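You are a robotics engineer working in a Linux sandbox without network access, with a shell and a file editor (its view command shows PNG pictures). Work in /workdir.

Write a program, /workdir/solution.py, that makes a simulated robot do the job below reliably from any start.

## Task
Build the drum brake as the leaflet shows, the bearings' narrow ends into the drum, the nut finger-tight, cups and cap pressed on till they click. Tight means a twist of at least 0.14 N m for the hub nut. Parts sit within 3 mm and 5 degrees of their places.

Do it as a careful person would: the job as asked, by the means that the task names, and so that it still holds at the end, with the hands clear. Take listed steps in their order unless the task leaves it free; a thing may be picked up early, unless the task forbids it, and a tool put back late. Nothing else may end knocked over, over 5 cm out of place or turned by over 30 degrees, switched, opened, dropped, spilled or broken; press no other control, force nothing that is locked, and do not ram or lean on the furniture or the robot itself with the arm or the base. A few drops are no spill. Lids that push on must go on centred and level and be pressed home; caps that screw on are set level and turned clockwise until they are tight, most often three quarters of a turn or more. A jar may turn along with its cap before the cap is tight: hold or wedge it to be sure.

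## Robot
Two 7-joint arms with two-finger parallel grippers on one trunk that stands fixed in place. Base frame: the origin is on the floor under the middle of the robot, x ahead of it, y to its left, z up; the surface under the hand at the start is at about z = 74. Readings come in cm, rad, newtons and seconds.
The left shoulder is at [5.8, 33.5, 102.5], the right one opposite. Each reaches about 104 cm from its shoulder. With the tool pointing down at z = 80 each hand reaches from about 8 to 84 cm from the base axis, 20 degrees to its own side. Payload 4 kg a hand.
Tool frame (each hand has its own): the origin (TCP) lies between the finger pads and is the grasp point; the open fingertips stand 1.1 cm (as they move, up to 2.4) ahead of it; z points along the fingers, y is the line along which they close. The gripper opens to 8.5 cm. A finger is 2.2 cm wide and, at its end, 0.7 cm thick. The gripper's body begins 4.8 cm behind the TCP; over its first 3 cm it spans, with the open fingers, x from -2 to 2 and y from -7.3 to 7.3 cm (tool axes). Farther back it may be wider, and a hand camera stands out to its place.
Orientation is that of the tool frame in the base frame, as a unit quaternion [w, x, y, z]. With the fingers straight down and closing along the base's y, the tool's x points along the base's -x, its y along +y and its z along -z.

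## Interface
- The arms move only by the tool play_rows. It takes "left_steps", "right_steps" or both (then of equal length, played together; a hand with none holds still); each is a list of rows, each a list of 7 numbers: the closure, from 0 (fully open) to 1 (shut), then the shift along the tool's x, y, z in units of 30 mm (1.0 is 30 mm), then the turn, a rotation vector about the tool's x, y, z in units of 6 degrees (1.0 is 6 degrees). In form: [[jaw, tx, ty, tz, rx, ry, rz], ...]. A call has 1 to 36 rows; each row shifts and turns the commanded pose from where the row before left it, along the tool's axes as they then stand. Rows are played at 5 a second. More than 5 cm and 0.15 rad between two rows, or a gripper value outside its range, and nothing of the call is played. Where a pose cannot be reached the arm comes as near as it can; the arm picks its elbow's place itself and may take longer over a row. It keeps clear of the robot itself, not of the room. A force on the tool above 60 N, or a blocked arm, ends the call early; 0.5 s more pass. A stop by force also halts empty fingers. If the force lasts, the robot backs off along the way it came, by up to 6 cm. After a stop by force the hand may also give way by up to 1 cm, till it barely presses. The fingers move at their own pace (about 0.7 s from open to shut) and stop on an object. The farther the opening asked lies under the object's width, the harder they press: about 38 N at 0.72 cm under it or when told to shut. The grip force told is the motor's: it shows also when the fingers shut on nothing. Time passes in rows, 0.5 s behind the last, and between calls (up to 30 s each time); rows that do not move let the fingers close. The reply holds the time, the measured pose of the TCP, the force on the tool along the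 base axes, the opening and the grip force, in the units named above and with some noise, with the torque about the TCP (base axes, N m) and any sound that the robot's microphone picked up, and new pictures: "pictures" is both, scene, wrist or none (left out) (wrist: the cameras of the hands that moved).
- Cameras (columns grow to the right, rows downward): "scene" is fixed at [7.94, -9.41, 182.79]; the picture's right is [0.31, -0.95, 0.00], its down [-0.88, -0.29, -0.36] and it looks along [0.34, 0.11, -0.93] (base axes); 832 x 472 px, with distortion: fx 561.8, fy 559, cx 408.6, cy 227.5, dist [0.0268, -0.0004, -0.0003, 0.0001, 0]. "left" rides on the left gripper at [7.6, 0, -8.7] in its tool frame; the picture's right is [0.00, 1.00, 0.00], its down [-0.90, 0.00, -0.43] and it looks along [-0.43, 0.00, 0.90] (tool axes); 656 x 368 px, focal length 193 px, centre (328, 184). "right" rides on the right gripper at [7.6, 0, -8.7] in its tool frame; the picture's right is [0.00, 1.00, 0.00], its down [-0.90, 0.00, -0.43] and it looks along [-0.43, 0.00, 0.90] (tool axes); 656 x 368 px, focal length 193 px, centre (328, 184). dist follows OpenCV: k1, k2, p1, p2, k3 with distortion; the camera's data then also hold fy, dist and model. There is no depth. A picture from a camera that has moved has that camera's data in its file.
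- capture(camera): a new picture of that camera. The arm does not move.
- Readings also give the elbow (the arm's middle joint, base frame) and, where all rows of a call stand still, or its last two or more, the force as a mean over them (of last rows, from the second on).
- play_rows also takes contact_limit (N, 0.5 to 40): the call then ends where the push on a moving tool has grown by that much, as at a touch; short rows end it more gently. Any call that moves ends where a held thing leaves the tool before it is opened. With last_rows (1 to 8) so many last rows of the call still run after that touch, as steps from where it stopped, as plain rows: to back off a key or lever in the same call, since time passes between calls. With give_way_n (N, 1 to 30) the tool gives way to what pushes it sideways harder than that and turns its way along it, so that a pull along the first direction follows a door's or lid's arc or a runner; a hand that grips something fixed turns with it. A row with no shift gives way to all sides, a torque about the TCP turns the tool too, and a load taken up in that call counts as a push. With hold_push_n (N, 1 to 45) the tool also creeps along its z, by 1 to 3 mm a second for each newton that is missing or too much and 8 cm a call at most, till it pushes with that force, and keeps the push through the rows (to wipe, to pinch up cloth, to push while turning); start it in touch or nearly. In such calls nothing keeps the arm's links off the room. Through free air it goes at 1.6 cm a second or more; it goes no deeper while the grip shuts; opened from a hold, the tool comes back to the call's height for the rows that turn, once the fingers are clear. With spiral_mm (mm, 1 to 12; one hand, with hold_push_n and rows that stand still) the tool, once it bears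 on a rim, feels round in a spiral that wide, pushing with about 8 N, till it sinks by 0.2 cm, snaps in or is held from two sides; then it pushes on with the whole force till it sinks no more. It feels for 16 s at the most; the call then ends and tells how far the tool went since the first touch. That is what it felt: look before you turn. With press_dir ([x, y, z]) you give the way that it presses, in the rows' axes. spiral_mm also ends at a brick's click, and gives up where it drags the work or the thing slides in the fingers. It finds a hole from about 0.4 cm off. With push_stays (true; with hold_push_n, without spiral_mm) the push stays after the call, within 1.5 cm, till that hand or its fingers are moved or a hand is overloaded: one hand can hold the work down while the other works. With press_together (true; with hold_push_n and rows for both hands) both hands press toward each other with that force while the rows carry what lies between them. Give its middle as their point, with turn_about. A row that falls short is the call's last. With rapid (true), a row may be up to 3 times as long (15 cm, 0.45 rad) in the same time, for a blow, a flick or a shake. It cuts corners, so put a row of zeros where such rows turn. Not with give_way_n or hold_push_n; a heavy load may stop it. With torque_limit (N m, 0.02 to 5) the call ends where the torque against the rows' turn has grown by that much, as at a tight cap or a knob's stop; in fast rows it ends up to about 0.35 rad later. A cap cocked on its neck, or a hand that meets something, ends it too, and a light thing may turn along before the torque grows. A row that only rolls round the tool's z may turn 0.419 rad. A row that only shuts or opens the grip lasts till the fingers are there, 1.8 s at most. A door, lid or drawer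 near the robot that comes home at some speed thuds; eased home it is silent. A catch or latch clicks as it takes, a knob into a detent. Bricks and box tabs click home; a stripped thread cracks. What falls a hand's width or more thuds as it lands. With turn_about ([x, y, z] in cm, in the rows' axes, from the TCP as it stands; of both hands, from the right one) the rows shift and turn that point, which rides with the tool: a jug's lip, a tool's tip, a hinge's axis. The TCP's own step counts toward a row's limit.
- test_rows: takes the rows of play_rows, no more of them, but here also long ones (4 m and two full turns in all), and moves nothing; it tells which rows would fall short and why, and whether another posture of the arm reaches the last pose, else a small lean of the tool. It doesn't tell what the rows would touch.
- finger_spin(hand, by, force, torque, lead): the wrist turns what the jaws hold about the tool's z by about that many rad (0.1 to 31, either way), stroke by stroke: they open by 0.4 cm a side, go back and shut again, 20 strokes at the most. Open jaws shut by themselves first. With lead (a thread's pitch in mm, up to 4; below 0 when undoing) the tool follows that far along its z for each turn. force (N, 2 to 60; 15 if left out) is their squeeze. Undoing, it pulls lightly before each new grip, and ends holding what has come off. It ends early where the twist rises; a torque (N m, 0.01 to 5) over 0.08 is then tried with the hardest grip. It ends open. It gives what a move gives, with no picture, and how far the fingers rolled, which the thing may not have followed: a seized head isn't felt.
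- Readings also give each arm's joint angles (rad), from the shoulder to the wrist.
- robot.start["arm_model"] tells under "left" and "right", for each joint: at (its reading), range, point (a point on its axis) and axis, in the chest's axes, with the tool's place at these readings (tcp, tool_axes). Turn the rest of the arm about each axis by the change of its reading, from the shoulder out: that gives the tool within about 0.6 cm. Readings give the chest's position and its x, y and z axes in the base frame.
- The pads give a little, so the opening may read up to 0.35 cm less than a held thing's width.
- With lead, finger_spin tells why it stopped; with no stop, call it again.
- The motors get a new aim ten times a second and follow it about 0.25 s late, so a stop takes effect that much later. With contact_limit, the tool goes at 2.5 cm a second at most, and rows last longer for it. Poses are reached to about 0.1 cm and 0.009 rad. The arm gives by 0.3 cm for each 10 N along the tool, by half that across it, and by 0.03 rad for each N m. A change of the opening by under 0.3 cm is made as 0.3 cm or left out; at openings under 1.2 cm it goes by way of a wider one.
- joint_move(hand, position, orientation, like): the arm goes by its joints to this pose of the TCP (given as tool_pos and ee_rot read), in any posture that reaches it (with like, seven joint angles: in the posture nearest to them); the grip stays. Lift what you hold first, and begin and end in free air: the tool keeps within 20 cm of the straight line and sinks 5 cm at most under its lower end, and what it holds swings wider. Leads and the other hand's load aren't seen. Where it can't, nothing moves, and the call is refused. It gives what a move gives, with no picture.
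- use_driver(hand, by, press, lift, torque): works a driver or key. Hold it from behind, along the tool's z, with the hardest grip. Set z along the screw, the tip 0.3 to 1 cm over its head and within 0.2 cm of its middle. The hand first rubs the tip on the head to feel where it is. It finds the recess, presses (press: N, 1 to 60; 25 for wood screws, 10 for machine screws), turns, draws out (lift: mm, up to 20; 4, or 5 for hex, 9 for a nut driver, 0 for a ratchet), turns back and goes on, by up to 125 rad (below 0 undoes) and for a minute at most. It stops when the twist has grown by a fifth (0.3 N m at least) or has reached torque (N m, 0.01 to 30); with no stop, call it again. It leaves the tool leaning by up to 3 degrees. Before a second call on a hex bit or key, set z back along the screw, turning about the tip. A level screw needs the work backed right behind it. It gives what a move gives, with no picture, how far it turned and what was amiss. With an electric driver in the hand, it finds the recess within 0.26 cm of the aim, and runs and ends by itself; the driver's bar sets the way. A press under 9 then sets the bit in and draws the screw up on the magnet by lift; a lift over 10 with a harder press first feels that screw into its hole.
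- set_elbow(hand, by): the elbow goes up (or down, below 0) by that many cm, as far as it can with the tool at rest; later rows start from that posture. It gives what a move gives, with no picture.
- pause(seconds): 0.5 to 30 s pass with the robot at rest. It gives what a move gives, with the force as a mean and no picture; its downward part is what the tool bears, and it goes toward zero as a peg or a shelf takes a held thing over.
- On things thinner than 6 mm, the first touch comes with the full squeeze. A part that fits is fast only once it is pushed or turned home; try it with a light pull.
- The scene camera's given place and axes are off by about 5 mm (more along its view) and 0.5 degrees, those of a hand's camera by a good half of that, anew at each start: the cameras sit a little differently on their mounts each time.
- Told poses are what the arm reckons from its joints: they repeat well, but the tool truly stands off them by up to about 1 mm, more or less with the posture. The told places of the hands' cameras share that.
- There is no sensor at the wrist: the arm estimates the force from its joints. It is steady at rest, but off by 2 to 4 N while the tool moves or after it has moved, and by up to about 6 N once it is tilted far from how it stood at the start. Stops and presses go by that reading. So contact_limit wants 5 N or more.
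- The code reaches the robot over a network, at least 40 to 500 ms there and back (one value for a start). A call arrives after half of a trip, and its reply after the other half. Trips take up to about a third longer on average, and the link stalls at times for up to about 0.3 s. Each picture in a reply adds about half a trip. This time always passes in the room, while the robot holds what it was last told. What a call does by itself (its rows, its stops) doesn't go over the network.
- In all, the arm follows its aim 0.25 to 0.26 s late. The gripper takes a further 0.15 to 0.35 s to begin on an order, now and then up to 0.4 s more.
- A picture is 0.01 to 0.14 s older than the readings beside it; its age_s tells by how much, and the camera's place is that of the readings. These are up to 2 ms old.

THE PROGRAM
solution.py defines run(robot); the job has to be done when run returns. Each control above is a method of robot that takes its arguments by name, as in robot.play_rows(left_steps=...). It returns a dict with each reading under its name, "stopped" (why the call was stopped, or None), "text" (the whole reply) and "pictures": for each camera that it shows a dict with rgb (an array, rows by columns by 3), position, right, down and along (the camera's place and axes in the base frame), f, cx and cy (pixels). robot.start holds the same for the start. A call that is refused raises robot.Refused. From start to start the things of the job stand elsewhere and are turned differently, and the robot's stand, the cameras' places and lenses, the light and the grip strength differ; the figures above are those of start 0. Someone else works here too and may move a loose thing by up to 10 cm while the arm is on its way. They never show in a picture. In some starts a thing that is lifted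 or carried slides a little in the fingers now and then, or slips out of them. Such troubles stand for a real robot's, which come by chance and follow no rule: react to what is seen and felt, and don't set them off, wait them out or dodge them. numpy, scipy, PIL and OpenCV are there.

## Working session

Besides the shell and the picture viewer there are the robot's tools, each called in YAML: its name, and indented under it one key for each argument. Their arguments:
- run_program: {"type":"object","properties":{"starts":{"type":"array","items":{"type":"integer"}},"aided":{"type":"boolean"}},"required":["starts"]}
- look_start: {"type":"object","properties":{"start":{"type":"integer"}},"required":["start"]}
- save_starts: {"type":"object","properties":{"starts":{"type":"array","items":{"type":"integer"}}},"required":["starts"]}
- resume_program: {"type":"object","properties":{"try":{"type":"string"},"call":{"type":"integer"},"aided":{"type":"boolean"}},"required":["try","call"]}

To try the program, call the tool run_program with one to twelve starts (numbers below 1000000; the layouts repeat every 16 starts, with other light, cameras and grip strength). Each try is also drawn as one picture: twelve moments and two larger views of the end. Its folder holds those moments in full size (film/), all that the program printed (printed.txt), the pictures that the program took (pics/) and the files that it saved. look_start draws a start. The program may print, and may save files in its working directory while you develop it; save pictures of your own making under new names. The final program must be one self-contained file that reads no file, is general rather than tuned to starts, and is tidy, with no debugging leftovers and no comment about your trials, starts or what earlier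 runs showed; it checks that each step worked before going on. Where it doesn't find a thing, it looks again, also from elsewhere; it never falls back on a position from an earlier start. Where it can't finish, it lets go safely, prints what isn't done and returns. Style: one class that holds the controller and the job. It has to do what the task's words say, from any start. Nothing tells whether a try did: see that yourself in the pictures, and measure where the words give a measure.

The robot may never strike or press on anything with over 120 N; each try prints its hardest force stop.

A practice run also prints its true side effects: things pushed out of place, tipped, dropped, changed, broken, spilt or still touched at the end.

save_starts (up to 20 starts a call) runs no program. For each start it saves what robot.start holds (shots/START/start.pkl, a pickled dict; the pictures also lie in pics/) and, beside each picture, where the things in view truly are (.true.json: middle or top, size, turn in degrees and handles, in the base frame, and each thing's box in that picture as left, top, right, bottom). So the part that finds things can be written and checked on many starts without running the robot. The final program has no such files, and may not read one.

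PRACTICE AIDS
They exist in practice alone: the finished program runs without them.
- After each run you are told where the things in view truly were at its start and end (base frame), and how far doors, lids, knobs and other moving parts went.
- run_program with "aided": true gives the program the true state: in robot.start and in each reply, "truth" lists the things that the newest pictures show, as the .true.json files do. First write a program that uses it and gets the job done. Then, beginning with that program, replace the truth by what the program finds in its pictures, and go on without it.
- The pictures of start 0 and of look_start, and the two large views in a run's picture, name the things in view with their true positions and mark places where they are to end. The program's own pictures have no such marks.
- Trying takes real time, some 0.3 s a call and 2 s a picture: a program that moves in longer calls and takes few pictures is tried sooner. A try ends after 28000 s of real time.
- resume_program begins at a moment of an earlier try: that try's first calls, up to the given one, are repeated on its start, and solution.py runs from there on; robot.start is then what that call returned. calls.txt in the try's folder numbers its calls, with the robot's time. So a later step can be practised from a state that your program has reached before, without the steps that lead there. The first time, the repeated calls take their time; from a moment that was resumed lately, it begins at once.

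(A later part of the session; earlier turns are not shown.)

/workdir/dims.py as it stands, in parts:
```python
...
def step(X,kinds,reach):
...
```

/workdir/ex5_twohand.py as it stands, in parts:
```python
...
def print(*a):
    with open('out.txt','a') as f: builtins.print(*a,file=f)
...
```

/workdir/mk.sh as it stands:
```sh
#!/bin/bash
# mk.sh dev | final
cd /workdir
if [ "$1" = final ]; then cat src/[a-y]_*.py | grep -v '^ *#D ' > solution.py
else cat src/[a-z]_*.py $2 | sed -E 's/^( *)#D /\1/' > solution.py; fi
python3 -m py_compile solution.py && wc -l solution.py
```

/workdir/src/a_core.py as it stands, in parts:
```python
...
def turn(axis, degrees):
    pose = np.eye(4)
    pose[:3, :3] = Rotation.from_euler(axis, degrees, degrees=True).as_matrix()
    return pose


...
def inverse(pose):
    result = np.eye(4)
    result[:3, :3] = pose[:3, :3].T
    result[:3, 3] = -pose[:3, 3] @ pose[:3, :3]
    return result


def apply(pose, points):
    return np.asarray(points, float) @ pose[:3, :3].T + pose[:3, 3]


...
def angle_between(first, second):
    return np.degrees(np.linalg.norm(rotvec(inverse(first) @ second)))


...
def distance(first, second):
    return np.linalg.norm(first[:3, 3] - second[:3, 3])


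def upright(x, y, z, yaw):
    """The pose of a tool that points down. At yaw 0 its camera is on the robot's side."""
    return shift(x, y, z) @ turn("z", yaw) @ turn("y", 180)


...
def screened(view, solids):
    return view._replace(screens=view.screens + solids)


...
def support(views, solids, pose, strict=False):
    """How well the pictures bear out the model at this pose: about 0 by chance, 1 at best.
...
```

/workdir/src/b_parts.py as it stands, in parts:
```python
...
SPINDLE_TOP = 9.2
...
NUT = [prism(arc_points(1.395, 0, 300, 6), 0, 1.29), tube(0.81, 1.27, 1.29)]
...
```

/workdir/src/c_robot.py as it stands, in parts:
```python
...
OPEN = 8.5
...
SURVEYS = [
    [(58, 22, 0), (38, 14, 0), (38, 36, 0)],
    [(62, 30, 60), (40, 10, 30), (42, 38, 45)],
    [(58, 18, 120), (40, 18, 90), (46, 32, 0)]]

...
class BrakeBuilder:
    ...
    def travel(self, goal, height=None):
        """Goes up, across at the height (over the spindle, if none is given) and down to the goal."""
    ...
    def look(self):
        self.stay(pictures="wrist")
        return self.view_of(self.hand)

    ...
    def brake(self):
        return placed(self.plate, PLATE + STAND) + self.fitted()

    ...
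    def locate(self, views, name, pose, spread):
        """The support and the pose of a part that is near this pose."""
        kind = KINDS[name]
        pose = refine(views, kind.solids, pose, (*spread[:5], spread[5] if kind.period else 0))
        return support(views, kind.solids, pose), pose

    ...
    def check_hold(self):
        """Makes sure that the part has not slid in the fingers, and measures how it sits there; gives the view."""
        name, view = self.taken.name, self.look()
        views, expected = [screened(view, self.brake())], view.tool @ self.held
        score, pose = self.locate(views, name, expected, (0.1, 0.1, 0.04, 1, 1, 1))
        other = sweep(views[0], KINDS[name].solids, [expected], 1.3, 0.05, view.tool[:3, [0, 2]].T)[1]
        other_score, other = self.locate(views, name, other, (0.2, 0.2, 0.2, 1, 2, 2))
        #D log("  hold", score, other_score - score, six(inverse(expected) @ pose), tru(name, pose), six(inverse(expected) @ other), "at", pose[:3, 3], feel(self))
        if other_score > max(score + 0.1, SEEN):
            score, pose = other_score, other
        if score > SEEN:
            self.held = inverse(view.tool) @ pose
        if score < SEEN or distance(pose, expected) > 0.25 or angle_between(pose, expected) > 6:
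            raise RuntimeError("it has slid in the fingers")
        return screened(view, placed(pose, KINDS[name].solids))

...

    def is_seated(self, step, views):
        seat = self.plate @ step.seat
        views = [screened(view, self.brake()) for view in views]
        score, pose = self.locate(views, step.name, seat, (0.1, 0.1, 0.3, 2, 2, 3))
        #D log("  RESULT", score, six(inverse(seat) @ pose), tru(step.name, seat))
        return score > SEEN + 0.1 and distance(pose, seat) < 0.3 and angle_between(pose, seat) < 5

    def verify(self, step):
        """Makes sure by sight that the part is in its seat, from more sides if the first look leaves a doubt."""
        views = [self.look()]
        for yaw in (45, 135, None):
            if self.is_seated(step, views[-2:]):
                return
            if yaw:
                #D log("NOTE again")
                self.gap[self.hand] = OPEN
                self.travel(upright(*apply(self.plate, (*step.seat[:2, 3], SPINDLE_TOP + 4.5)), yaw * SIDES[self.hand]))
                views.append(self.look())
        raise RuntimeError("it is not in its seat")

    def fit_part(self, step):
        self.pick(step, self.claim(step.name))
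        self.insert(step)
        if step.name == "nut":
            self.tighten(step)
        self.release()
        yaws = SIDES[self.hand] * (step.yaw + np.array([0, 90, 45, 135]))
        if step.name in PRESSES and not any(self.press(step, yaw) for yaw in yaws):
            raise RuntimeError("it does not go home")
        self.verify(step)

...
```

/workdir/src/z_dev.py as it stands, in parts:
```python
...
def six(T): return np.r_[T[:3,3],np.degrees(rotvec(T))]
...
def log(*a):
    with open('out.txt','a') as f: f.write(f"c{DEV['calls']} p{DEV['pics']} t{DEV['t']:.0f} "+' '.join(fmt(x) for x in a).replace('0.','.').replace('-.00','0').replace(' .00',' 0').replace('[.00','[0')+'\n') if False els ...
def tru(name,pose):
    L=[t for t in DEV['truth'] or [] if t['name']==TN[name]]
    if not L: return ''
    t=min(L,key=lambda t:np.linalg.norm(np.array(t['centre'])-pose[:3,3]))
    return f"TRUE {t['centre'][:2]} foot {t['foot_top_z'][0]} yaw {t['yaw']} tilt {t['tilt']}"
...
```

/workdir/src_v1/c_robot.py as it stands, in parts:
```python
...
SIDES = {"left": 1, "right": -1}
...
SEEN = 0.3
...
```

```bash
cd /workdir && cat src/a_core.py
```

```text
"""Builds the drum brake of the leaflet with two arms.

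Lengths are in cm, forces in N and angles in degrees. A pose is a 4 x 4 matrix.
Parts are found by fitting the edges of simple solid models to the hand cameras' pictures.
"""
from collections import namedtuple
from itertools import cycle, product

import cv2
import numpy as np
from scipy import ndimage
from scipy.optimize import linear_sum_assignment
from scipy.spatial import cKDTree
from scipy.spatial.transform import Rotation


# ---------------------------------------------------------------- poses

def shift(x=0.0, y=0.0, z=0.0):
    pose = np.eye(4)
    pose[:3, 3] = x, y, z
    return pose


def turn(axis, degrees):
    pose = np.eye(4)
    pose[:3, :3] = Rotation.from_euler(axis, degrees, degrees=True).as_matrix()
    return pose


def nudge(vector):
    """The pose that shifts by vector[:3] and turns by the rotation vector vector[3:] (rad)."""
    pose = shift(*vector[:3])
    pose[:3, :3] = cv2.Rodrigues(np.array(vector[3:], float))[0]
    return pose


def inverse(pose):
    result = np.eye(4)
    result[:3, :3] = pose[:3, :3].T
    result[:3, 3] = -pose[:3, 3] @ pose[:3, :3]
    return result


def apply(pose, points):
    return np.asarray(points, float) @ pose[:3, :3].T + pose[:3, 3]


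def rotvec(pose):
    return Rotation.from_matrix(pose[:3, :3]).as_rotvec()


def yaw_of(pose):
    """The turn about the vertical, read from the y axis, so that it serves for tools and parts alike."""
    return np.degrees(np.arctan2(-pose[0, 1], pose[1, 1]))


def tilt_of(pose):
    return np.degrees(np.arccos(np.clip(pose[2, 2], -1, 1)))


def angle_between(first, second):
    return np.degrees(np.linalg.norm(rotvec(inverse(first) @ second)))


def wrap(angle, period=360.0):
    return (angle + period / 2) % period - period / 2


def distance(first, second):
    return np.linalg.norm(first[:3, 3] - second[:3, 3])


def upright(x, y, z, yaw):
    """The pose of a tool that points down. At yaw 0 its camera is on the robot's side."""
    return shift(x, y, z) @ turn("z", yaw) @ turn("y", 180)


def route(start, *legs):
    """The poses, one for each row, along legs that are each a goal and the longest step toward it."""
    poses = []
    for goal, step in legs:
        way, spin = goal[:3, 3] - start[:3, 3], rotvec(inverse(start) @ goal)
        count = 1 + int(max(np.linalg.norm(way) / step, np.linalg.norm(spin) / min(0.14, 0.06 * step)))
        poses += [shift(*way * share) @ start @ nudge([0, 0, 0, *spin * share])
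                  for share in np.arange(1, count + 1) / count]
        start = goal
    return poses


# ---------------------------------------------------------------- solid models

# An outline that is turned about z by +-span degrees (round) or drawn along z over span (not round).
Solid = namedtuple("Solid", "round outline span pose")
# A picture with its edge directions (grain), the camera's pose and the solids that stand in its sight.
View = namedtuple("View", "image grain tool camera focal centre screens")


def lathe(outline, pose=np.eye(4), arc=180.0):
    return Solid(True, np.array(outline, float), arc, pose)


def tube(radius, low, high, bore=0.0, pose=np.eye(4), arc=180.0):
    return lathe([(bore, low), (radius, low), (radius, high), (bore, high)], pose, arc)


def prism(outline, low, high, pose=np.eye(4)):
    return Solid(False, np.array(outline, float), (low, high), pose)


def block(half_x, half_y, low, high, pose=np.eye(4)):
    return prism([(-half_x, -half_y), (half_x, -half_y), (half_x, half_y), (-half_x, half_y)], low, high, pose)


def arc_points(radius, first, last, count):
    angles = np.radians(np.linspace(first, last, count))
    return radius * np.column_stack([np.cos(angles), np.sin(angles)])


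def placed(pose, solids):
    return [solid._replace(pose=pose @ solid.pose) for solid in solids]


def bounds(solid):
    low, high = solid.outline.min(0), solid.outline.max(0)
    if not solid.round:
        return np.array([*low, solid.span[0]]), np.array([*high, solid.span[1]])
    back = min(low[0] * np.cos(np.radians(solid.span)), high[0] * np.cos(np.radians(solid.span)))
    return np.array([back, -high[0], low[1]]), np.array([high[0], high[0], high[1]])


def inside(solid, points):
    """Which of the points, given in the solid's own frame, lie in it."""
    x, y, z = np.moveaxis(points, -1, 0)
    if solid.round:
        a, b = np.hypot(x, y), z
        within = x >= a * np.cos(np.radians(solid.span)) - 1e-9
    else:
        a, b = x, y
        within = (z > solid.span[0]) & (z < solid.span[1])
    odd = np.zeros(a.shape, bool)
    for (a0, b0), (a1, b1) in zip(solid.outline, np.roll(solid.outline, 1, 0)):
        if b0 != b1:
            odd ^= ((b0 > b) != (b1 > b)) & (a < a0 + (b - b0) * (a1 - a0) / (b1 - b0))
    return odd & within


def hidden(points, eye, solids):
    """Which of the points have one of the solids between them and the eye."""
    result = np.zeros(len(points), bool)
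    for solid in solids:
        back = inverse(solid.pose)
        start = apply(back, points)
        way = apply(back, eye) - start
        length = np.linalg.norm(way, axis=1)
        way = way / length[:, None] + 1e-12
        ends = (np.array(bounds(solid))[:, None] - start) / way
        near, far = np.maximum(ends.min(0).max(1), 0.03), np.minimum(ends.max(0).min(1), length)
        rays = np.flatnonzero((far > near) & ~result)
        if len(rays):
            steps = int(np.clip((far - near)[rays].max() / 0.15, 6, 40))
            depth = near[rays, None] + (far - near)[rays, None] * np.linspace(0.002, 0.998, steps)
            result[rays] = inside(solid, start[rays, None] + depth[..., None] * way[rays, None]).any(1)
    return result


def solid_edges(solid, eye, spacing):
    """Points and tangents along a solid's sharp edges and along its outline as seen from the eye."""
    pieces = []

    def line(start, end):
        start, end = np.array(start), np.array(end)
        length = np.linalg.norm(end - start)
        count = max(1, int(length / spacing + 0.37))
        share = (np.arange(count)[:, None] + 0.5) / count
        pieces.append(np.hstack([start + share * (end - start), np.tile((end - start) / length, (count, 1))]))

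    corners, following = solid.outline, np.roll(solid.outline, -1, 0)
    heading = np.degrees(np.arctan2(*(following - corners).T))
    sharp = np.abs(wrap(heading - np.roll(heading, 1))) > 20
    if solid.round:
        eye = apply(inverse(solid.pose), eye)
        arc = np.radians(solid.span)
        for (r, z), (r1, z1), is_sharp in zip(corners, following, sharp):
            if r > 0 and is_sharp:
                count = max(12, int(2 * arc * r / spacing))
                angles = arc * (2 * (np.arange(count) + 0.5) / count - 1)
                c, s = np.cos(angles), np.sin(angles)
                pieces.append(np.column_stack([r * c, r * s, z + 0 * c, -s, c, 0 * c]))
            sides = [-arc, arc] if solid.span < 180 else []
            if z1 > z and r + r1 > 0:
                graze = (r + (r1 - r) * (eye[2] - z) / (z1 - z)) / (np.hypot(eye[0], eye[1]) + 1e-9)
                if abs(graze) < 1:
                    sides += [wrap(np.arctan2(eye[1], eye[0]) + k * np.arccos(graze), 2 * np.pi) for k in (-1, 1)]
            for angle in sides:
                if abs(angle) <= arc:
                    c, s = 1.001 * np.cos(angle), 1.001 * np.sin(angle)
                    line((r * c, r * s, z), (r1 * c, r1 * s, z1))
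    else:
        for corner, after, is_sharp in zip(corners, following, sharp):
            for z in solid.span:
                line((*corner, z), (*after, z))
            if is_sharp:
                line((*corner, solid.span[0]), (*corner, solid.span[1]))
    both = np.vstack(pieces)
    return np.hstack([apply(solid.pose, both[:, :3]), both[:, 3:] @ solid.pose[:3, :3].T])


def model_edges(solids, eye, spacing):
    return np.vstack([solid_edges(solid, eye, spacing) for solid in solids])


def surface_points(solids):
    return model_edges(solids, np.array([0, 0, 200.0]), 0.3)[:, :3]


def tip_reach(gap):
    """How far the fingertips stand ahead of the TCP at this opening."""
    return np.sqrt(5.75 ** 2 - (gap / 2 - 0.57) ** 2) - 3.3


def gripper_solids(gap, margin):
    """The fingers, their links and the palm in the tool's frame, grown by the margin."""
    y, z, m = gap / 2, tip_reach(gap), margin
    side_on = np.array([[0, 0, 1, 0], [1, 0, 0, 0], [0, 1, 0, 0], [0, 0, 0, 1.0]])
    shapes = [
        (1.1, [(y - m, z + m), (y + 0.75 + m, z + m), (y + 1.3 + m, z - 3.8), (y - m, z - 3.8)]),
        (1.4, [(y - m, z - 3.4 + m), (y + 1.3 + m, z - 3.4 + m), (y + 3.2 + m, z - 4.6),
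               (6.8 + m, -7.3), (6.8, -9.0), (y - m, z - 5.7)]),
        (1.95, [(y + 0.1 - m, z - 3.8 + m), (y + 1.4 + m, z - 3.8 + m), (y + 1.4 + m, z - 5.0),
                (2.0 + m, -8.2), (0.7 - m, -7.4)])]
    solids = [prism(outline, -half - m, half + m, turn("z", angle) @ side_on)
              for half, outline in shapes for angle in (0, 180)]
    return solids + [block(3.0, 1.5, -9.0, -6.3 + m), tube(3.8, -12.0, -7.0 + m)]


# ---------------------------------------------------------------- fitting models to pictures

def project(view, points):
    """The pixels of points that are given in the camera's frame."""
    return view.centre + view.focal * points[..., :2] / np.maximum(points[..., 2:], 0.5)


def screened(view, solids):
    return view._replace(screens=view.screens + solids)


def sample(image, pixels):
    """The image's values at an array (rows, columns, 2) of pixel places."""
    return cv2.remap(image, pixels.astype(np.float32), None, cv2.INTER_CUBIC, borderMode=cv2.BORDER_REPLICATE)


def edge_pixels(view, pose, edges):
    """Where the edge points lie in the picture, and their unit normals there."""
    seen = inverse(view.camera) @ pose
    pixels = project(view, apply(seen, edges[:, :3]))
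    along = project(view, apply(seen, edges[:, :3] + 0.01 * edges[:, 3:])) - pixels
    return pixels, along[:, ::-1] * (1, -1) / (np.linalg.norm(along, axis=1, keepdims=True) + 1e-9)


def in_sight(view, solids, pose, points):
    seen = apply(inverse(view.camera) @ pose, points)
    pixels = project(view, seen)
    ok = (seen[:, 2] > 2) & np.all((pixels > 4) & (pixels < np.array(view.image.shape[1::-1]) - 5), 1)
    ok[ok] = ~hidden(apply(pose, points[ok]), view.camera[:3, 3], placed(pose, solids) + view.screens)
    return ok


def find_edges(view, pixels, normals, reach):
    """The offset along each normal of the nearest clear edge within reach, and that edge's strength."""
    offsets = np.arange(-reach - 1.0, reach + 1.01, 0.5)
    places = pixels[:, None] + offsets[None, :, None] * normals[:, None]
    along = (normals[:, ::-1] * (1, -1))[:, None]
    profile = sum(sample(view.image, places + k * along) for k in (-0.8, 0, 0.8)) / 3
    slope = np.linalg.norm(profile[:, 2:] - profile[:, :-2], axis=2)
    before, here, after = slope[:, :-2], slope[:, 1:-1], slope[:, 2:]
    offsets = offsets[2:-2]
    merit = ((here >= before) & (here > after)) * here / (here + 20) * np.exp(-0.7 * (offsets / reach) ** 2)
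    pick = np.arange(len(pixels)), merit.argmax(1)
    bend = np.minimum(before[pick] - 2 * here[pick] + after[pick], -1e-6)
    fine = np.clip(0.25 * (before[pick] - after[pick]) / bend, -0.25, 0.25)
    return offsets[pick[1]] + fine, here[pick] * (merit[pick] > 0)


def crowded(pixels, normals):
    """Which edge points have another edge running so close beside them that the two blur into one."""
    first, second = cKDTree(pixels).query_pairs(2.2, output_type="ndarray").T
    apart = pixels[second] - pixels[first]
    beside = np.minimum(*(np.abs((apart * normals[k]).sum(1)) for k in (first, second))) > 0.45
    beside &= np.abs((normals[first] * normals[second]).sum(1)) > 0.93
    result = np.zeros(len(pixels), bool)
    result[first[beside]] = result[second[beside]] = True
    return result


def grain_of(image):
    """For each pixel, the direction of its edge as a doubled angle, with a length from 0 (flat) to 1."""
    gx, gy = (cv2.Scharr(image, cv2.CV_32F, k, 1 - k) / 32 for k in (1, 0))
    xx, yy, xy = (gx * gx).sum(2), (gy * gy).sum(2), (gx * gy).sum(2)
    return np.dstack([xx - yy, 2 * xy]) / (xx + yy + 30)[..., None]


def visible_edges(view, solids, pose, pixels_apart=2.0):
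    eye = apply(inverse(pose), view.camera[:3, 3])
    edges = model_edges(solids, eye, pixels_apart * np.linalg.norm(eye) / view.focal)
    return edges[in_sight(view, solids, pose, edges[:, :3])]


def agreement(view, pixels, normals):
    """How well the picture's edges run along the model's (-1 to 1), for rows of places of its edge points."""
    doubled = np.column_stack([normals[:, 0] ** 2 - normals[:, 1] ** 2, 2 * normals[:, 0] * normals[:, 1]])
    return (sample(view.grain, pixels) * doubled).sum(2)


def support(views, solids, pose, strict=False):
    """How well the pictures bear out the model at this pose: about 0 by chance, 1 at best.

    If strict, only edges within a pixel of the model's count, which tells parts of like shape apart.
    """
    total, count = 0.0, 10
    for view in views:
        edges = visible_edges(view, solids, pose)
        if len(edges):
            pixels, normals = edge_pixels(view, pose, edges)
            scores = agreement(view, pixels[None], normals)[0]
            if strict:
                offsets, strengths = find_edges(view, pixels, normals, 2.0)
                scores *= (strengths > 0) * np.exp(-2 * offsets ** 2)
            total, count = total + scores.sum(), count + len(edges)
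    return total / count


def sweep(view, solids, poses, radius, step, plane=np.eye(3)[:2]):
    """Tries the poses at shifts in the plane, up to the radius; gives the best support and its pose."""
    line = step * np.arange(-int(radius / step), int(radius / step) + 1)
    x, y = np.meshgrid(line, line)
    shifts = np.dstack([x, y])[np.hypot(x, y) <= radius] @ plane
    best = 0.0, poses[0]
    for pose in poses:
        edges = visible_edges(view, solids, pose)
        edges = edges[::1 + len(edges) // 400]
        if len(edges):
            seen = inverse(view.camera)
            points = apply(seen @ pose, edges[:, :3]) + (shifts @ seen[:3, :3].T)[:, None]
            normals = edge_pixels(view, pose, edges)[1]
            scores = agreement(view, project(view, points), normals).sum(1) / (len(edges) + 10)
            if scores.max() > best[0]:
                best = float(scores.max()), shift(*shifts[scores.argmax()]) @ pose
    return best


def fit(sights, spread, reaches=(3.0, 2.0, 1.5, 1.5)):
    """Finds the parameters, expected within their spread of zero, that lay the models' edges on the pictures'.

    Each sight is a view, a model and a function that gives the model's pose from the parameters.
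    """
    values = np.zeros(len(spread))
    prior = 1 / np.square(spread)
    for reach in reaches:
        slopes, offsets, weights = [], [], []
        for view, solids, pose_of in sights:
            pose = pose_of(values)
            edges = visible_edges(view, solids, pose)
            if len(edges) == 0:
                continue
            pixels, normals = edge_pixels(view, pose, edges)
            offset, strength = find_edges(view, pixels, normals, reach)
            moved = [project(view, apply(inverse(view.camera) @ pose_of(values + step), edges[:, :3]))
                     for step in 1e-5 * np.eye(len(values))]
            slopes.append(((moved - pixels) * normals).sum(2).T / 1e-5)
            offsets.append(offset)
            weights.append(strength ** 2 / (strength ** 2 + 64) * np.where(crowded(pixels, normals), 0.1, 1))
        if not slopes:
            break
        slopes, offsets, weights = np.vstack(slopes), np.concatenate(offsets), np.concatenate(weights)
        change = np.zeros(len(values))
        for scale in np.geomspace(1.5 * reach, 0.7, 6):
            trust = weights / (1 + ((offsets - slopes @ change) / scale) ** 2) ** 2
            change = np.linalg.solve(slopes.T @ (slopes * trust[:, None]) + np.diag(prior),
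                                     slopes.T @ (trust * offsets) - prior * values)
        values = values + change
    return values


def refine(views, solids, pose, spread, reaches=(3.0, 2.0, 1.5, 1.5)):
    """The model's pose in the views; spread holds the expected shifts (cm) and turns (degrees) in its frame."""
    spread = np.maximum([*spread[:3], *np.radians(spread[3:])], 1e-5)
    return pose @ nudge(fit([(view, solids, lambda v: pose @ nudge(v)) for view in views], spread, reaches))


# ---------------------------------------------------------------- searching the table

CELL = 0.25
AREA = np.dstack(np.meshgrid(np.arange(24, 79, CELL), np.arange(-62, 62, CELL), indexing="ij"))


def top_view(view, image, height):
    """The image's values over the area at this height; not a number where it is out of the picture."""
    points = apply(inverse(view.camera), np.dstack([AREA, np.full(AREA.shape[:2], height)]))
    return cv2.remap(image, project(view, points).astype(np.float32), None, cv2.INTER_LINEAR,
                     borderValue=(np.nan,) * 3)


def colour_masks(view, table):
    """For each colour, how surely each pixel shows it rather than the table top; not a number behind a screen."""
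    red, green, blue = np.log(cv2.split(view.image + 8))
    tone = cv2.GaussianBlur(np.dstack([red - green, green - blue, (red + green + blue) / 3]), (0, 0), 0.7)
    for solid in view.screens:
        corners = apply(inverse(view.camera), solid_edges(solid, view.camera[:3, 3], 0.5)[:, :3])
        cv2.fillConvexPoly(tone, cv2.convexHull(project(view, corners).astype(np.int32)), (np.nan,) * 3)
    tones = top_view(view, tone, table)
    tone -= np.median(tones[tones[..., 0] >= np.nanmedian(tones[..., 0])], 0)
    red, green = np.clip(5 * tone[..., 0] - 1, 0, 1), np.clip(-5 * tone[..., 0] - 1.5, 0, 1)
    strange = np.clip(2 * np.linalg.norm(tone / np.float32([0.12, 0.2, 0.67]), axis=2) - 0.9, 0, 1)
    return {"red": red, "green": green, "metal": strange * (1 - red) * (1 - green)}


def relief(solids):
    """The model's height over each cell round its origin; 0 beside it."""
    corners = surface_points(solids)
    cells = int((np.hypot(corners[:, 0], corners[:, 1]).max() + 1.5) / CELL)
    line = CELL * np.arange(-cells, cells + 1)
    points = np.stack(np.meshgrid(line, line, np.arange(0.1, corners[:, 2].max(), 0.2), indexing="ij"), -1)
    filled = np.any([inside(solid, apply(inverse(solid.pose), points)) for solid in solids], 0)
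    return (filled * points[..., 2]).max(2)


def likely_places(views, masks, solids, period, table):
    """The few poses at which the model's outline best matches a patch of the masks, and how well (0 to 1)."""
    heights = relief(solids)
    body = heights > 0
    level = table + np.median(heights[body])
    cover = np.nan_to_num(np.fmin.reduce([top_view(view, mask, level) for view, mask in zip(views, masks)]))
    away = CELL * ndimage.distance_transform_edt(~ndimage.binary_fill_holes(body))
    ring = (away > 0.3) & (away < 1.1)
    template = (body / body.sum() - ring / ring.sum()).astype(np.float32)
    yaws = np.arange(0, max(period, 1), 5)
    matches = np.dstack([cv2.filter2D(cover, -1, ndimage.rotate(template, yaw, reshape=False, order=1))
                         for yaw in yaws])
    best = matches.max(2)
    peaks = np.argwhere((best == ndimage.maximum_filter(best, 13)) & (best > 0.25))
    peaks = sorted(map(tuple, peaks), key=lambda cell: -best[cell])[:10]
    return [(best[cell], shift(*AREA[cell], table) @ turn("z", yaws[matches[cell].argmax()])) for cell in peaks]
```

```bash
cd /workdir && python3 - <<'E'
import re
p='src/c_robot.py';s=open(p).read()
a=s.index("    def is_seated(self, step, views):");b=s.index("    def fit_part(self, step):")
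s=s[:a]+'''    def is_seated(self, step, views):
        """Whether the views show the part in its seat. The nut may have come to rest at any turn."""
        seat = self.plate @ step.seat
        views = [screened(view, self.brake()) for view in views]
        if step.name == "nut":
            seat = max((seat @ turn("z", yaw) for yaw in range(0, 60, 4)), key=lambda pose: support(views, NUT, pose))
        score, pose = self.locate(views, step.name, seat, (0.1, 0.1, 0.3, 2, 2, 3))
        #D log("  RESULT", score, six(inverse(seat) @ pose), tru(step.name, seat))
        return score > SEEN + 0.1 and distance(pose, seat) < 0.3 and angle_between(pose, seat) < 5

    def verify(self, step):
        """Makes sure by sight that the part is in its seat, from more sides if the first look leaves a doubt."""
        views, yaws = [self.look()], [135, 45]
        while not self.is_seated(step, views[-2:]):
            if not yaws:
                raise RuntimeError("it is not in its seat")
            #D log("NOTE again")
            self.gap[self.hand] = OPEN
            over_seat = apply(self.plate, (*step.seat[:2, 3], SPINDLE_TOP + 4.5))
            self.travel(upright(*over_seat, yaws.pop() * SIDES[self.hand]))
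            views.append(self.look())

'''+s[b:]
open(p,'w').write(s)
E
./mk.sh dev; cat st.py; cat sm.py; cat sl.py; ls runs
```

```text
1374 solution.py
import sys,re,glob,numpy as np
# st.py KEY run... : per step min/max of the numbers on lines that begin with KEY
key=sys.argv[1];out={}
for run in sys.argv[2:]:
  for d in glob.glob(f'runs/{int(run):03d}_*'):
    step=''
    for l in open(d+'/out.txt'):
        m=re.match(r'c(\d+) p(\d+) t(\d+) +(.*)',l)
        if not m: continue
        t=m[4]
        if t.startswith('STEP'): step=t[5:-2]
        elif t.startswith(key): out.setdefault(step,[]).append([float(x) for x in re.findall(r'-?\d+\.?\d*',t.split('TRUE')[0])])
f=lambda a:' '.join(f'{x:.2f}'.replace('0.','.') if abs(x)<1 else f'{x:.2f}' if abs(x)<10 else f'{x:.0f}' for x in a)
for k,v in out.items():
    n=min(map(len,v));v=np.array([x[:n] for x in v]);print(k,len(v),'| min',f(v.min(0)),'| max',f(v.max(0)))
import sys,re,glob
# one line a start: steps with their setbacks
for d in sorted(glob.glob(f'runs/{int(sys.argv[1]):03d}_*'),key=lambda d:int(d.split('start')[1])):
    o=[];step='';last=None
    for l in open(d+'/out.txt'):
        m=re.match(r'c(\d+) p(\d+) t(\d+) +(.*)',l)
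        if not m: o.append(l.strip()[-70:]);continue
        t=m[4]
        if t.startswith('STEP'): step=t[5:-2];continue
        e=t[8:36] if t.startswith('SETBACK') else 'thud' if 'thud' in t else 'spiral' if t.startswith('spiral') else t[7:] if t.startswith('SURVEY') and '[]' not in t else t if t.startswith('NOTE') else None
        if e and e.startswith('NOTE odd') and any(e[:22] in x for x in o[-6:]): e=None
        if e: o.append((f'\n   {step}: ' if step!=last else '')+f'{m[1]} {e};');last=step
    print(d,'last:',step,*o)
import sys,re,glob
# slips: step, line before, row
for run in sys.argv[1:]:
  for d in sorted(glob.glob(f'runs/{int(run):03d}_*')):
    L=open(d+'/out.txt').read().split('\n');step=''
    for i,l in enumerate(L):
        if ' STEP ' in l: step=l.split('STEP ')[1]
        if 'SETBACK it slipped' in l:
            k=max(j for j in range(i) if 'left the tool' in L[j]);t=lambda s:int(s.split()[2][1:])
            print(d[5:],step,'after',L[k-1].split()[3],re.search(r'row \d+',L[k])[0],'thud'*('thud' in L[k]),t(L[k])-t(L[k-1]),'s')
002_start0
003_start0
004_start0
005_start0
005_start1
005_start2
005_start3
006_start0
006_start3
007_start0
007_start1
007_start3
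007_start4
007_start5
008_start3
009_start1
010_start1
010_start3
010_start4
011_start4
012_start0
012_start1
012_start3
012_start4
013_start0
013_start1
013_start2
013_start3
013_start5
013_start7
014_start1
014_start2
014_start3
015_start1
015_start7
016_start2
016_start3
017_start0
017_start1
017_start4
017_start5
017_start6
017_start7
017_start8
017_start9
018_start3
018_start4
018_start6
018_start8
019_start0
019_start11
019_start4
019_start5
019_start7
019_start9
020_start5
021_start5
022_start5
023_start0
023_start11
023_start4
023_start5
023_start7
023_start9
```

run_program:
  starts: [5]
  aided: true

```text
start 5: the program ran to its end; ended at 923 s after 412 calls; force stops 0; side effects: none; picture: runs/024_start5/film.png
truly, at the start (base frame, cm): wheel cylinder middle [42.4, -19.0, 75.8], turned -128.0 degrees; lined shoe middle [54.2, 19.4, 75.5], turned 80.0 degrees; hold-down spring middle [38.5, 11.4, 74.5], turned -108.0 degrees; lined shoe middle [68.4, 31.7, 75.5], turned 67.0 degrees; hold-down spring middle [43.6, -2.2, 74.5], turned -71.0 degrees; adjuster strut middle [34.1, 31.6, 74.8], turned -70.0 degrees; return spring middle [52.0, 33.6, 74.6], turned -56.0 degrees; large bearing middle [44.4, -29.8, 74.7], turned -87.0 degrees; hub drum middle [58.9, -18.4, 77.3], turned -91.0 degrees; small bearing middle [35.2, -25.1, 74.6], turned -74.0 degrees; thrust washer middle [56.2, -44.0, 75.3], turned -118.0 degrees; spring cup middle [31.9, -0.6, 74.4], turned -107.0 degrees; spring cup middle [38.1, 6.1, 74.4], turned -56.0 degrees; hub nut middle [45.2, -39.1, 74.6], turned -83.0 degrees; grease cap middle [54.5, -36.4, 75.9], turned -110.0 degrees
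truly, at the end (base frame, cm): large bearing middle [54.0, 3.0, 80.9], turned -45.0 degrees; hub drum middle [54.0, 3.0, 82.6], turned -90.0 degrees; small bearing middle [54.0, 3.0, 85.2], turned 146.0 degrees; grease cap middle [54.0, 3.0, 87.1], turned -80.0 degrees; washer rest middle [56.2, -44.0, 74.6], turned -118.0 degrees
The brake is built.
```

```bash
cd /workdir && python3 sm.py 24; python3 st.py RESULT 24; cat > jt.py <<'E'
import sys,glob,pickle,numpy as np
np.set_printoptions(precision=2,suppress=True,linewidth=200)
st=pickle.load(open('shots/0/start.pkl','rb'))
for h in ('left','right'):
    R=np.array(st['arm_model'][h]['range']);J=[]
    for run in sys.argv[1:]:
        for d in glob.glob(f'runs/{int(run):03d}_*/joints.pkl'):
            J+=[(j[4],d[5:-11],j[1],j[2]) for j in pickle.load(open(d,'rb')) if j[0]==h]
    A=np.array([j[0] for j in J]);M=np.minimum(A-R[:,0],R[:,1]-A)
    print(h,'range',R[:,1],'margin',M.min(0))
    for k in np.flatnonzero(M.min(0)<0.2):
        i=M[:,k].argmin();print('  j',k+1,J[i][1:],A[i],(M[:,k]<.2).sum())
E
python3 jt.py 24
```

```text
runs/024_start5 last: cap 
   hold-down spring: 90 NOTE makeshift right 14.67 yaw -150.00 lean 35.00; 93 NOTE makeshift right 13.74 yaw -160.00 lean 35.00; 100 it has to be laid down in th; 
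   large bearing: 263 NOTE unpressed -0.08 33.90 False;
wheel cylinder 1 | min .58 -.05 .02 -.12 -.11 .94 -.08 | max .58 -.05 .02 -.12 -.11 .94 -.08
shoe 2 | min .81 -.05 -.07 -.04 -.01 -.02 -1.02 | max .84 -.00 .05 .00 .04 .34 .07
hold-down spring 2 | min .67 .08 -.07 -.11 .68 .77 -.00 | max .71 .12 .02 .12 1.04 .80 -.00
spring cup 2 | min .70 .01 -.01 .06 .58 -.06 -.00 | max .73 .03 .01 .12 .63 -.03 -.00
strut 1 | min .73 .11 -.04 .00 .18 1.64 .01 | max .73 .11 -.04 .00 .18 1.64 .01
return spring 1 | min .69 .02 .01 -.00 -.26 -.21 -.22 | max .69 .02 .01 -.00 -.26 -.21 -.22
large bearing 1 | min .73 .04 .06 .17 -.54 -.34 .00 | max .73 .04 .06 .17 -.54 -.34 .00
drum 1 | min .67 .01 -.06 -.09 .28 .04 .07 | max .67 .01 -.06 -.09 .28 .04 .07
small bearing 1 | min .61 -.08 -.02 .10 .17 -1.94 -.00 | max .61 -.08 -.02 .10 .17 -1.94 -.00
washer 1 | min .51 -.16 -.01 .14 .11 -1.20 -.00 | max .51 -.16 -.01 .14 .11 -1.20 -.00
nut 2 | min .75 -.02 -.04 -.07 -.76 .23 -2.12 | max .75 -.00 -.01 -.00 .35 1.34 1.16
cap 1 | min .68 -.04 .02 .09 -.39 -.38 -.00 | max .68 -.04 .02 .09 -.39 -.38 -.00
left range [3.05 2.2  3.05 2.53 3.05 2.04 3.05] margin [1.66 1.1  1.59 0.11 2.2  0.66 0.3 ]
  j 4 ('024_start5', 7, [33.04, 34.63, 76.52]) [-0.27  0.57 -0.27  2.42  0.69  0.22  0.58] 9
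right range [3.05 2.2  3.05 2.53 3.05 2.04 3.05] margin [ 1.43  1.16  1.93  0.11  2.06  0.45 -0.  ]
  j 4 ('024_start5', 3, [40.75, -3.74, 79.86]) [ 1.46  0.83  0.95  2.42  0.74 -0.65 -1.16] 15
  j 7 ('024_start5', 0, [38.02, -36.01, 95.02]) [-0.68  0.21 -0.69  2.01  0.16  0.97  3.06] 2
```

View /workdir/runs/024_start5/film.png

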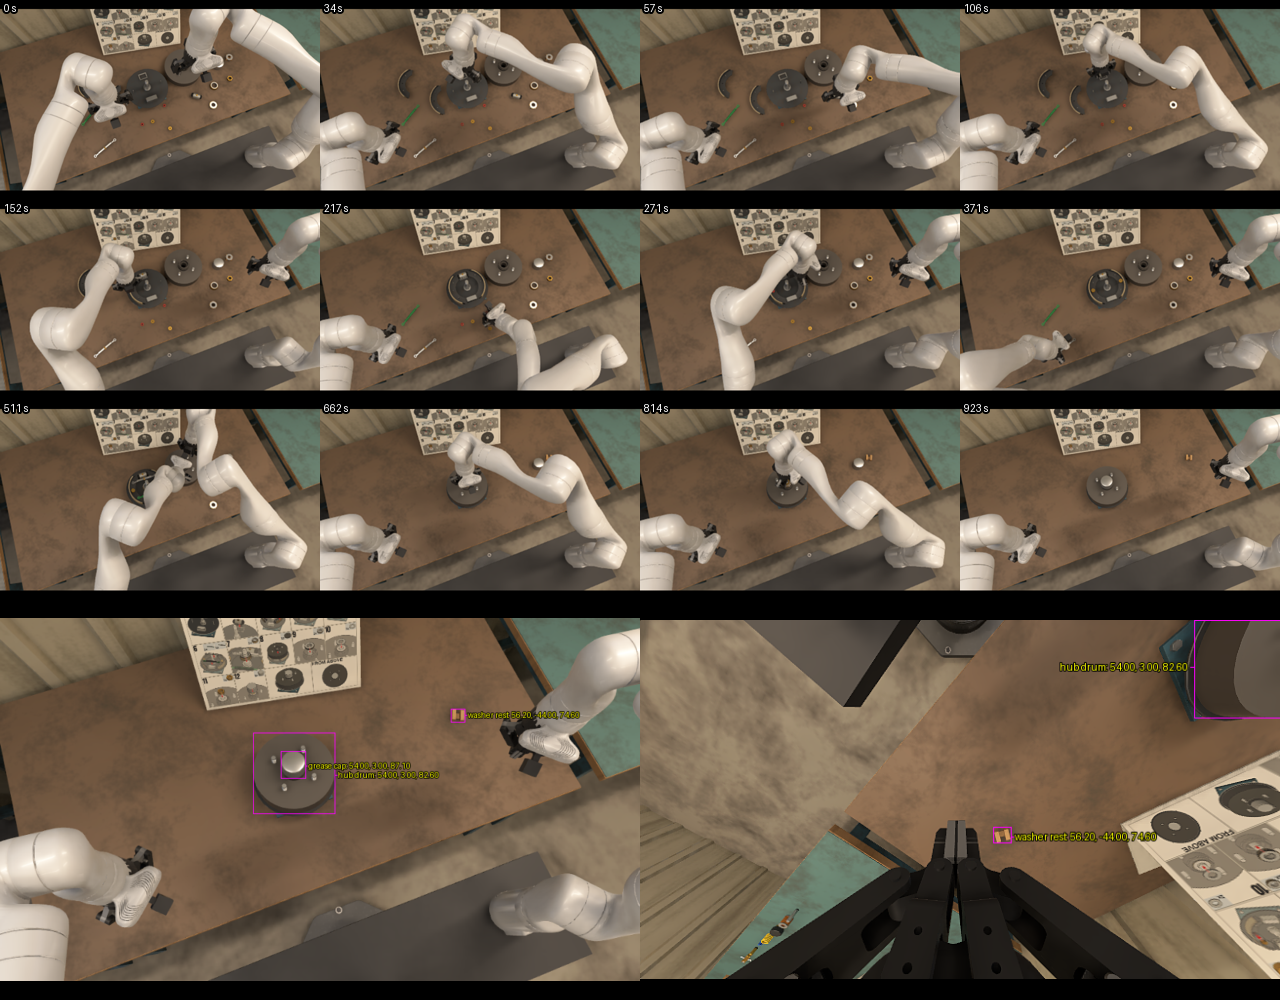

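```bash
cd /workdir && awk '{c=substr($1,2)+0; if(c>=250&&c<=276)print}' runs/024_start5/out.txt | cut -c1-170; grep -A8 "STEP nut" runs/024_start5/out.txt | tail -1 | cut -c1-100; grep -B1 -A1 "spun" runs/024_start5/out.txt | cut -c1-220; python3 st.py hold 24 | cut -c1-130
```

```text
c252 p69 t457   press [0.05 -0.02] 1.44 [-0.40 -0.40 1.20] 2.64
c253 p69 t458   press [0.05 -0.01] 1.44 [-1.90 -1.70 6.60] 2.68
c254 p69 t459   press [0.05 -0.05] 1.26 [-1.40 -0.70 9.20] 2.68
c255 p69 t460   press [0.06 -0.04] 1.08 [-2.80 -1.30 12.00] 2.68
c256 p69 t461   press [0.07 -0.02] 1.01 [-2.80 -1.60 16.80] 2.72
c257 p69 t462   press [0.04 -0.06] 0.82 [-3.00 -2.30 19.50] 2.72
c258 p69 t463   press [0.04 -0.07] 0.61 [-1.30 -2.00 21.90] 2.72
c259 p69 t464   press [0.04 -0.07] 0.24 [-2.00 -1.40 22.40] 2.72
c260 p69 t465   press [0.03 -0.08] 0.04 [-1.30 0.40 24.10] 2.72
c261 p69 t466   press [0.02 -0.06] 0.04 [-1.40 -0.50 29.70] 2.76
c262 p69 t468   press [0.04 -0.18] -0.08 [-2.60 -2.40 33.90] 3.24
c263 p69 t469   >> [stopped in row 1 (right hand): the held thing left the tool; the commanded pose is now the measured one]
c263 p69 t469 NOTE unpressed -0.08 33.90 False
c268 p69 t485   press [0.03 0.09] 0.02 [-0.60 0.50 -0.20] 2.68
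c269 p69 t486   press [0.11 0.09] 0.00 [-2.20 -0.50 5.90] 2.68
c270 p69 t487   press [0.11 0.08] 0.00 [-1.50 -0.60 11.80] 2.72
c270 p69 t487   pressed 0.00 11.80 False
c273 p70 t492   RESULT 0.73 [0.04 0.06 0.17 -0.54 -0.34 0.00] TRUE [54.0, 3.0] foot 80.2 yaw -45.0 tilt 0
c273 p70 t492 STEP drum 0
c275 p71 t498   inspect 1.00 0.76 483 moved [0.03 -0.02 0.08] TRUE [58.9, -18.4] foot 74.0 yaw -91.0 tilt 0 [58.89 -18.31 -1.05]
c375 p95 t689   lowered [-0.04 0.00 0.87 0.04 0.04 -0.03] F[-1.20 -0.20 1.40] gap 2.4
c376 p95 t755   >> [fingers rolled: 17.977 strokes: 6]
c376 p95 t755   spun [0.02 -0.03 3.15] F[2.20 1.00 1.00] gap 3.72
c377 p95 t814   >> [fingers rolled: 12.741 strokes: 5]
c377 p95 t814   spun [0.08 -0.02 2.80] F[0.80 0.30 1.50] gap 3.6
c378 p95 t865   >> [fingers rolled: 6.946 strokes: 5 stopped: the twist at the wrist rose to the torque asked for]
c378 p95 t865   spun [-0.01 -0.09 2.68] F[1.60 0.70 0.60] gap 3.64
c379 p96 t866   RESULT 0.75 [-0.02 -0.04 -0.07 -0.76 0.23 -2.12] TRUE [54.0, 3.0] foot 86.3 yaw -31.0 tilt 0
wheel cylinder 2 | min .53 .00 -.05 .00 -.02 .02 -.13 -.14 | max .58 .00 .02 .01 -.01 .16 .02 .05
shoe 4 | min .67 .00 -.02 -.04 -.02 -.26 -.24 .11 | max .81 .00 -.01 .01 .01 .08 .19 .27
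hold-down spring 5 | min .42 -.00 -.02 -.02 -.00 .06 -.24 -.00 | max .64 .01 .04 .03 .01 .57 .03 -.00
spring cup 4 | min .65 .00 -.02 .00 .01 .13 -.04 -.00 | max .77 .01 .06 .01 .01 .38 .07 -.00
strut 2 | min .65 -.01 -.00 .00 .01 -.07 .19 -.12 | max .71 .01 .06 .00 .02 .23 .74 .08
return spring 2 | min .68 -.00 -.01 -.00 -.02 -.11 -.12 -.00 | max .68 -.00 -.00 .01 .01 -.10 .02 .13
large bearing 2 | min .59 .00 -.03 .00 -.00 .01 .01 -.00 | max .66 .00 .03 .08 .01 .09 .28 -.00
small bearing 2 | min .42 .03 -.00 -.01 -.02 -.48 -.79 .00 | max .69 .10 -.00 .01 .03 .40 .42 .00
washer 2 | min .55 -.01 -.06 -.07 -.00 -.02 -.13 .00 | max .83 .01 -.01 -.01 -.00 .07 .40 .00
nut 2 | min .35 -.00 -.02 -.02 -.01 -.19 -.05 -.03 | max .58 -.00 -.00 .01 -.01 .12 .38 .15
cap 2 | min .59 -.00 .00 -.03 -.03 -.09 -.27 .00 | max .62 -.00 .07 -.01 -.00 -.06 -.18 .00
```

```bash
cd /workdir && python3 - <<'E'
p='src/c_robot.py';s=open(p).read()
s=s.replace("[(58, 22, 0), (38, 14, 0), (38, 36, 0)],","[(58, 22, 0), (38, 14, 0), (38, 36, 12)],")
s=s.replace("(40, 18, 90), (46, 32, 0)]]","(40, 18, 90), (46, 32, 12)]]")
s=s.replace("distance(pose, expected) > 0.25 or angle_between(pose, expected) > 6:","distance(pose, expected) > 0.19 or angle_between(pose, expected) > 6:")
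open(p,'w').write(s)
E
./mk.sh dev
```

```text
1374 solution.py
```

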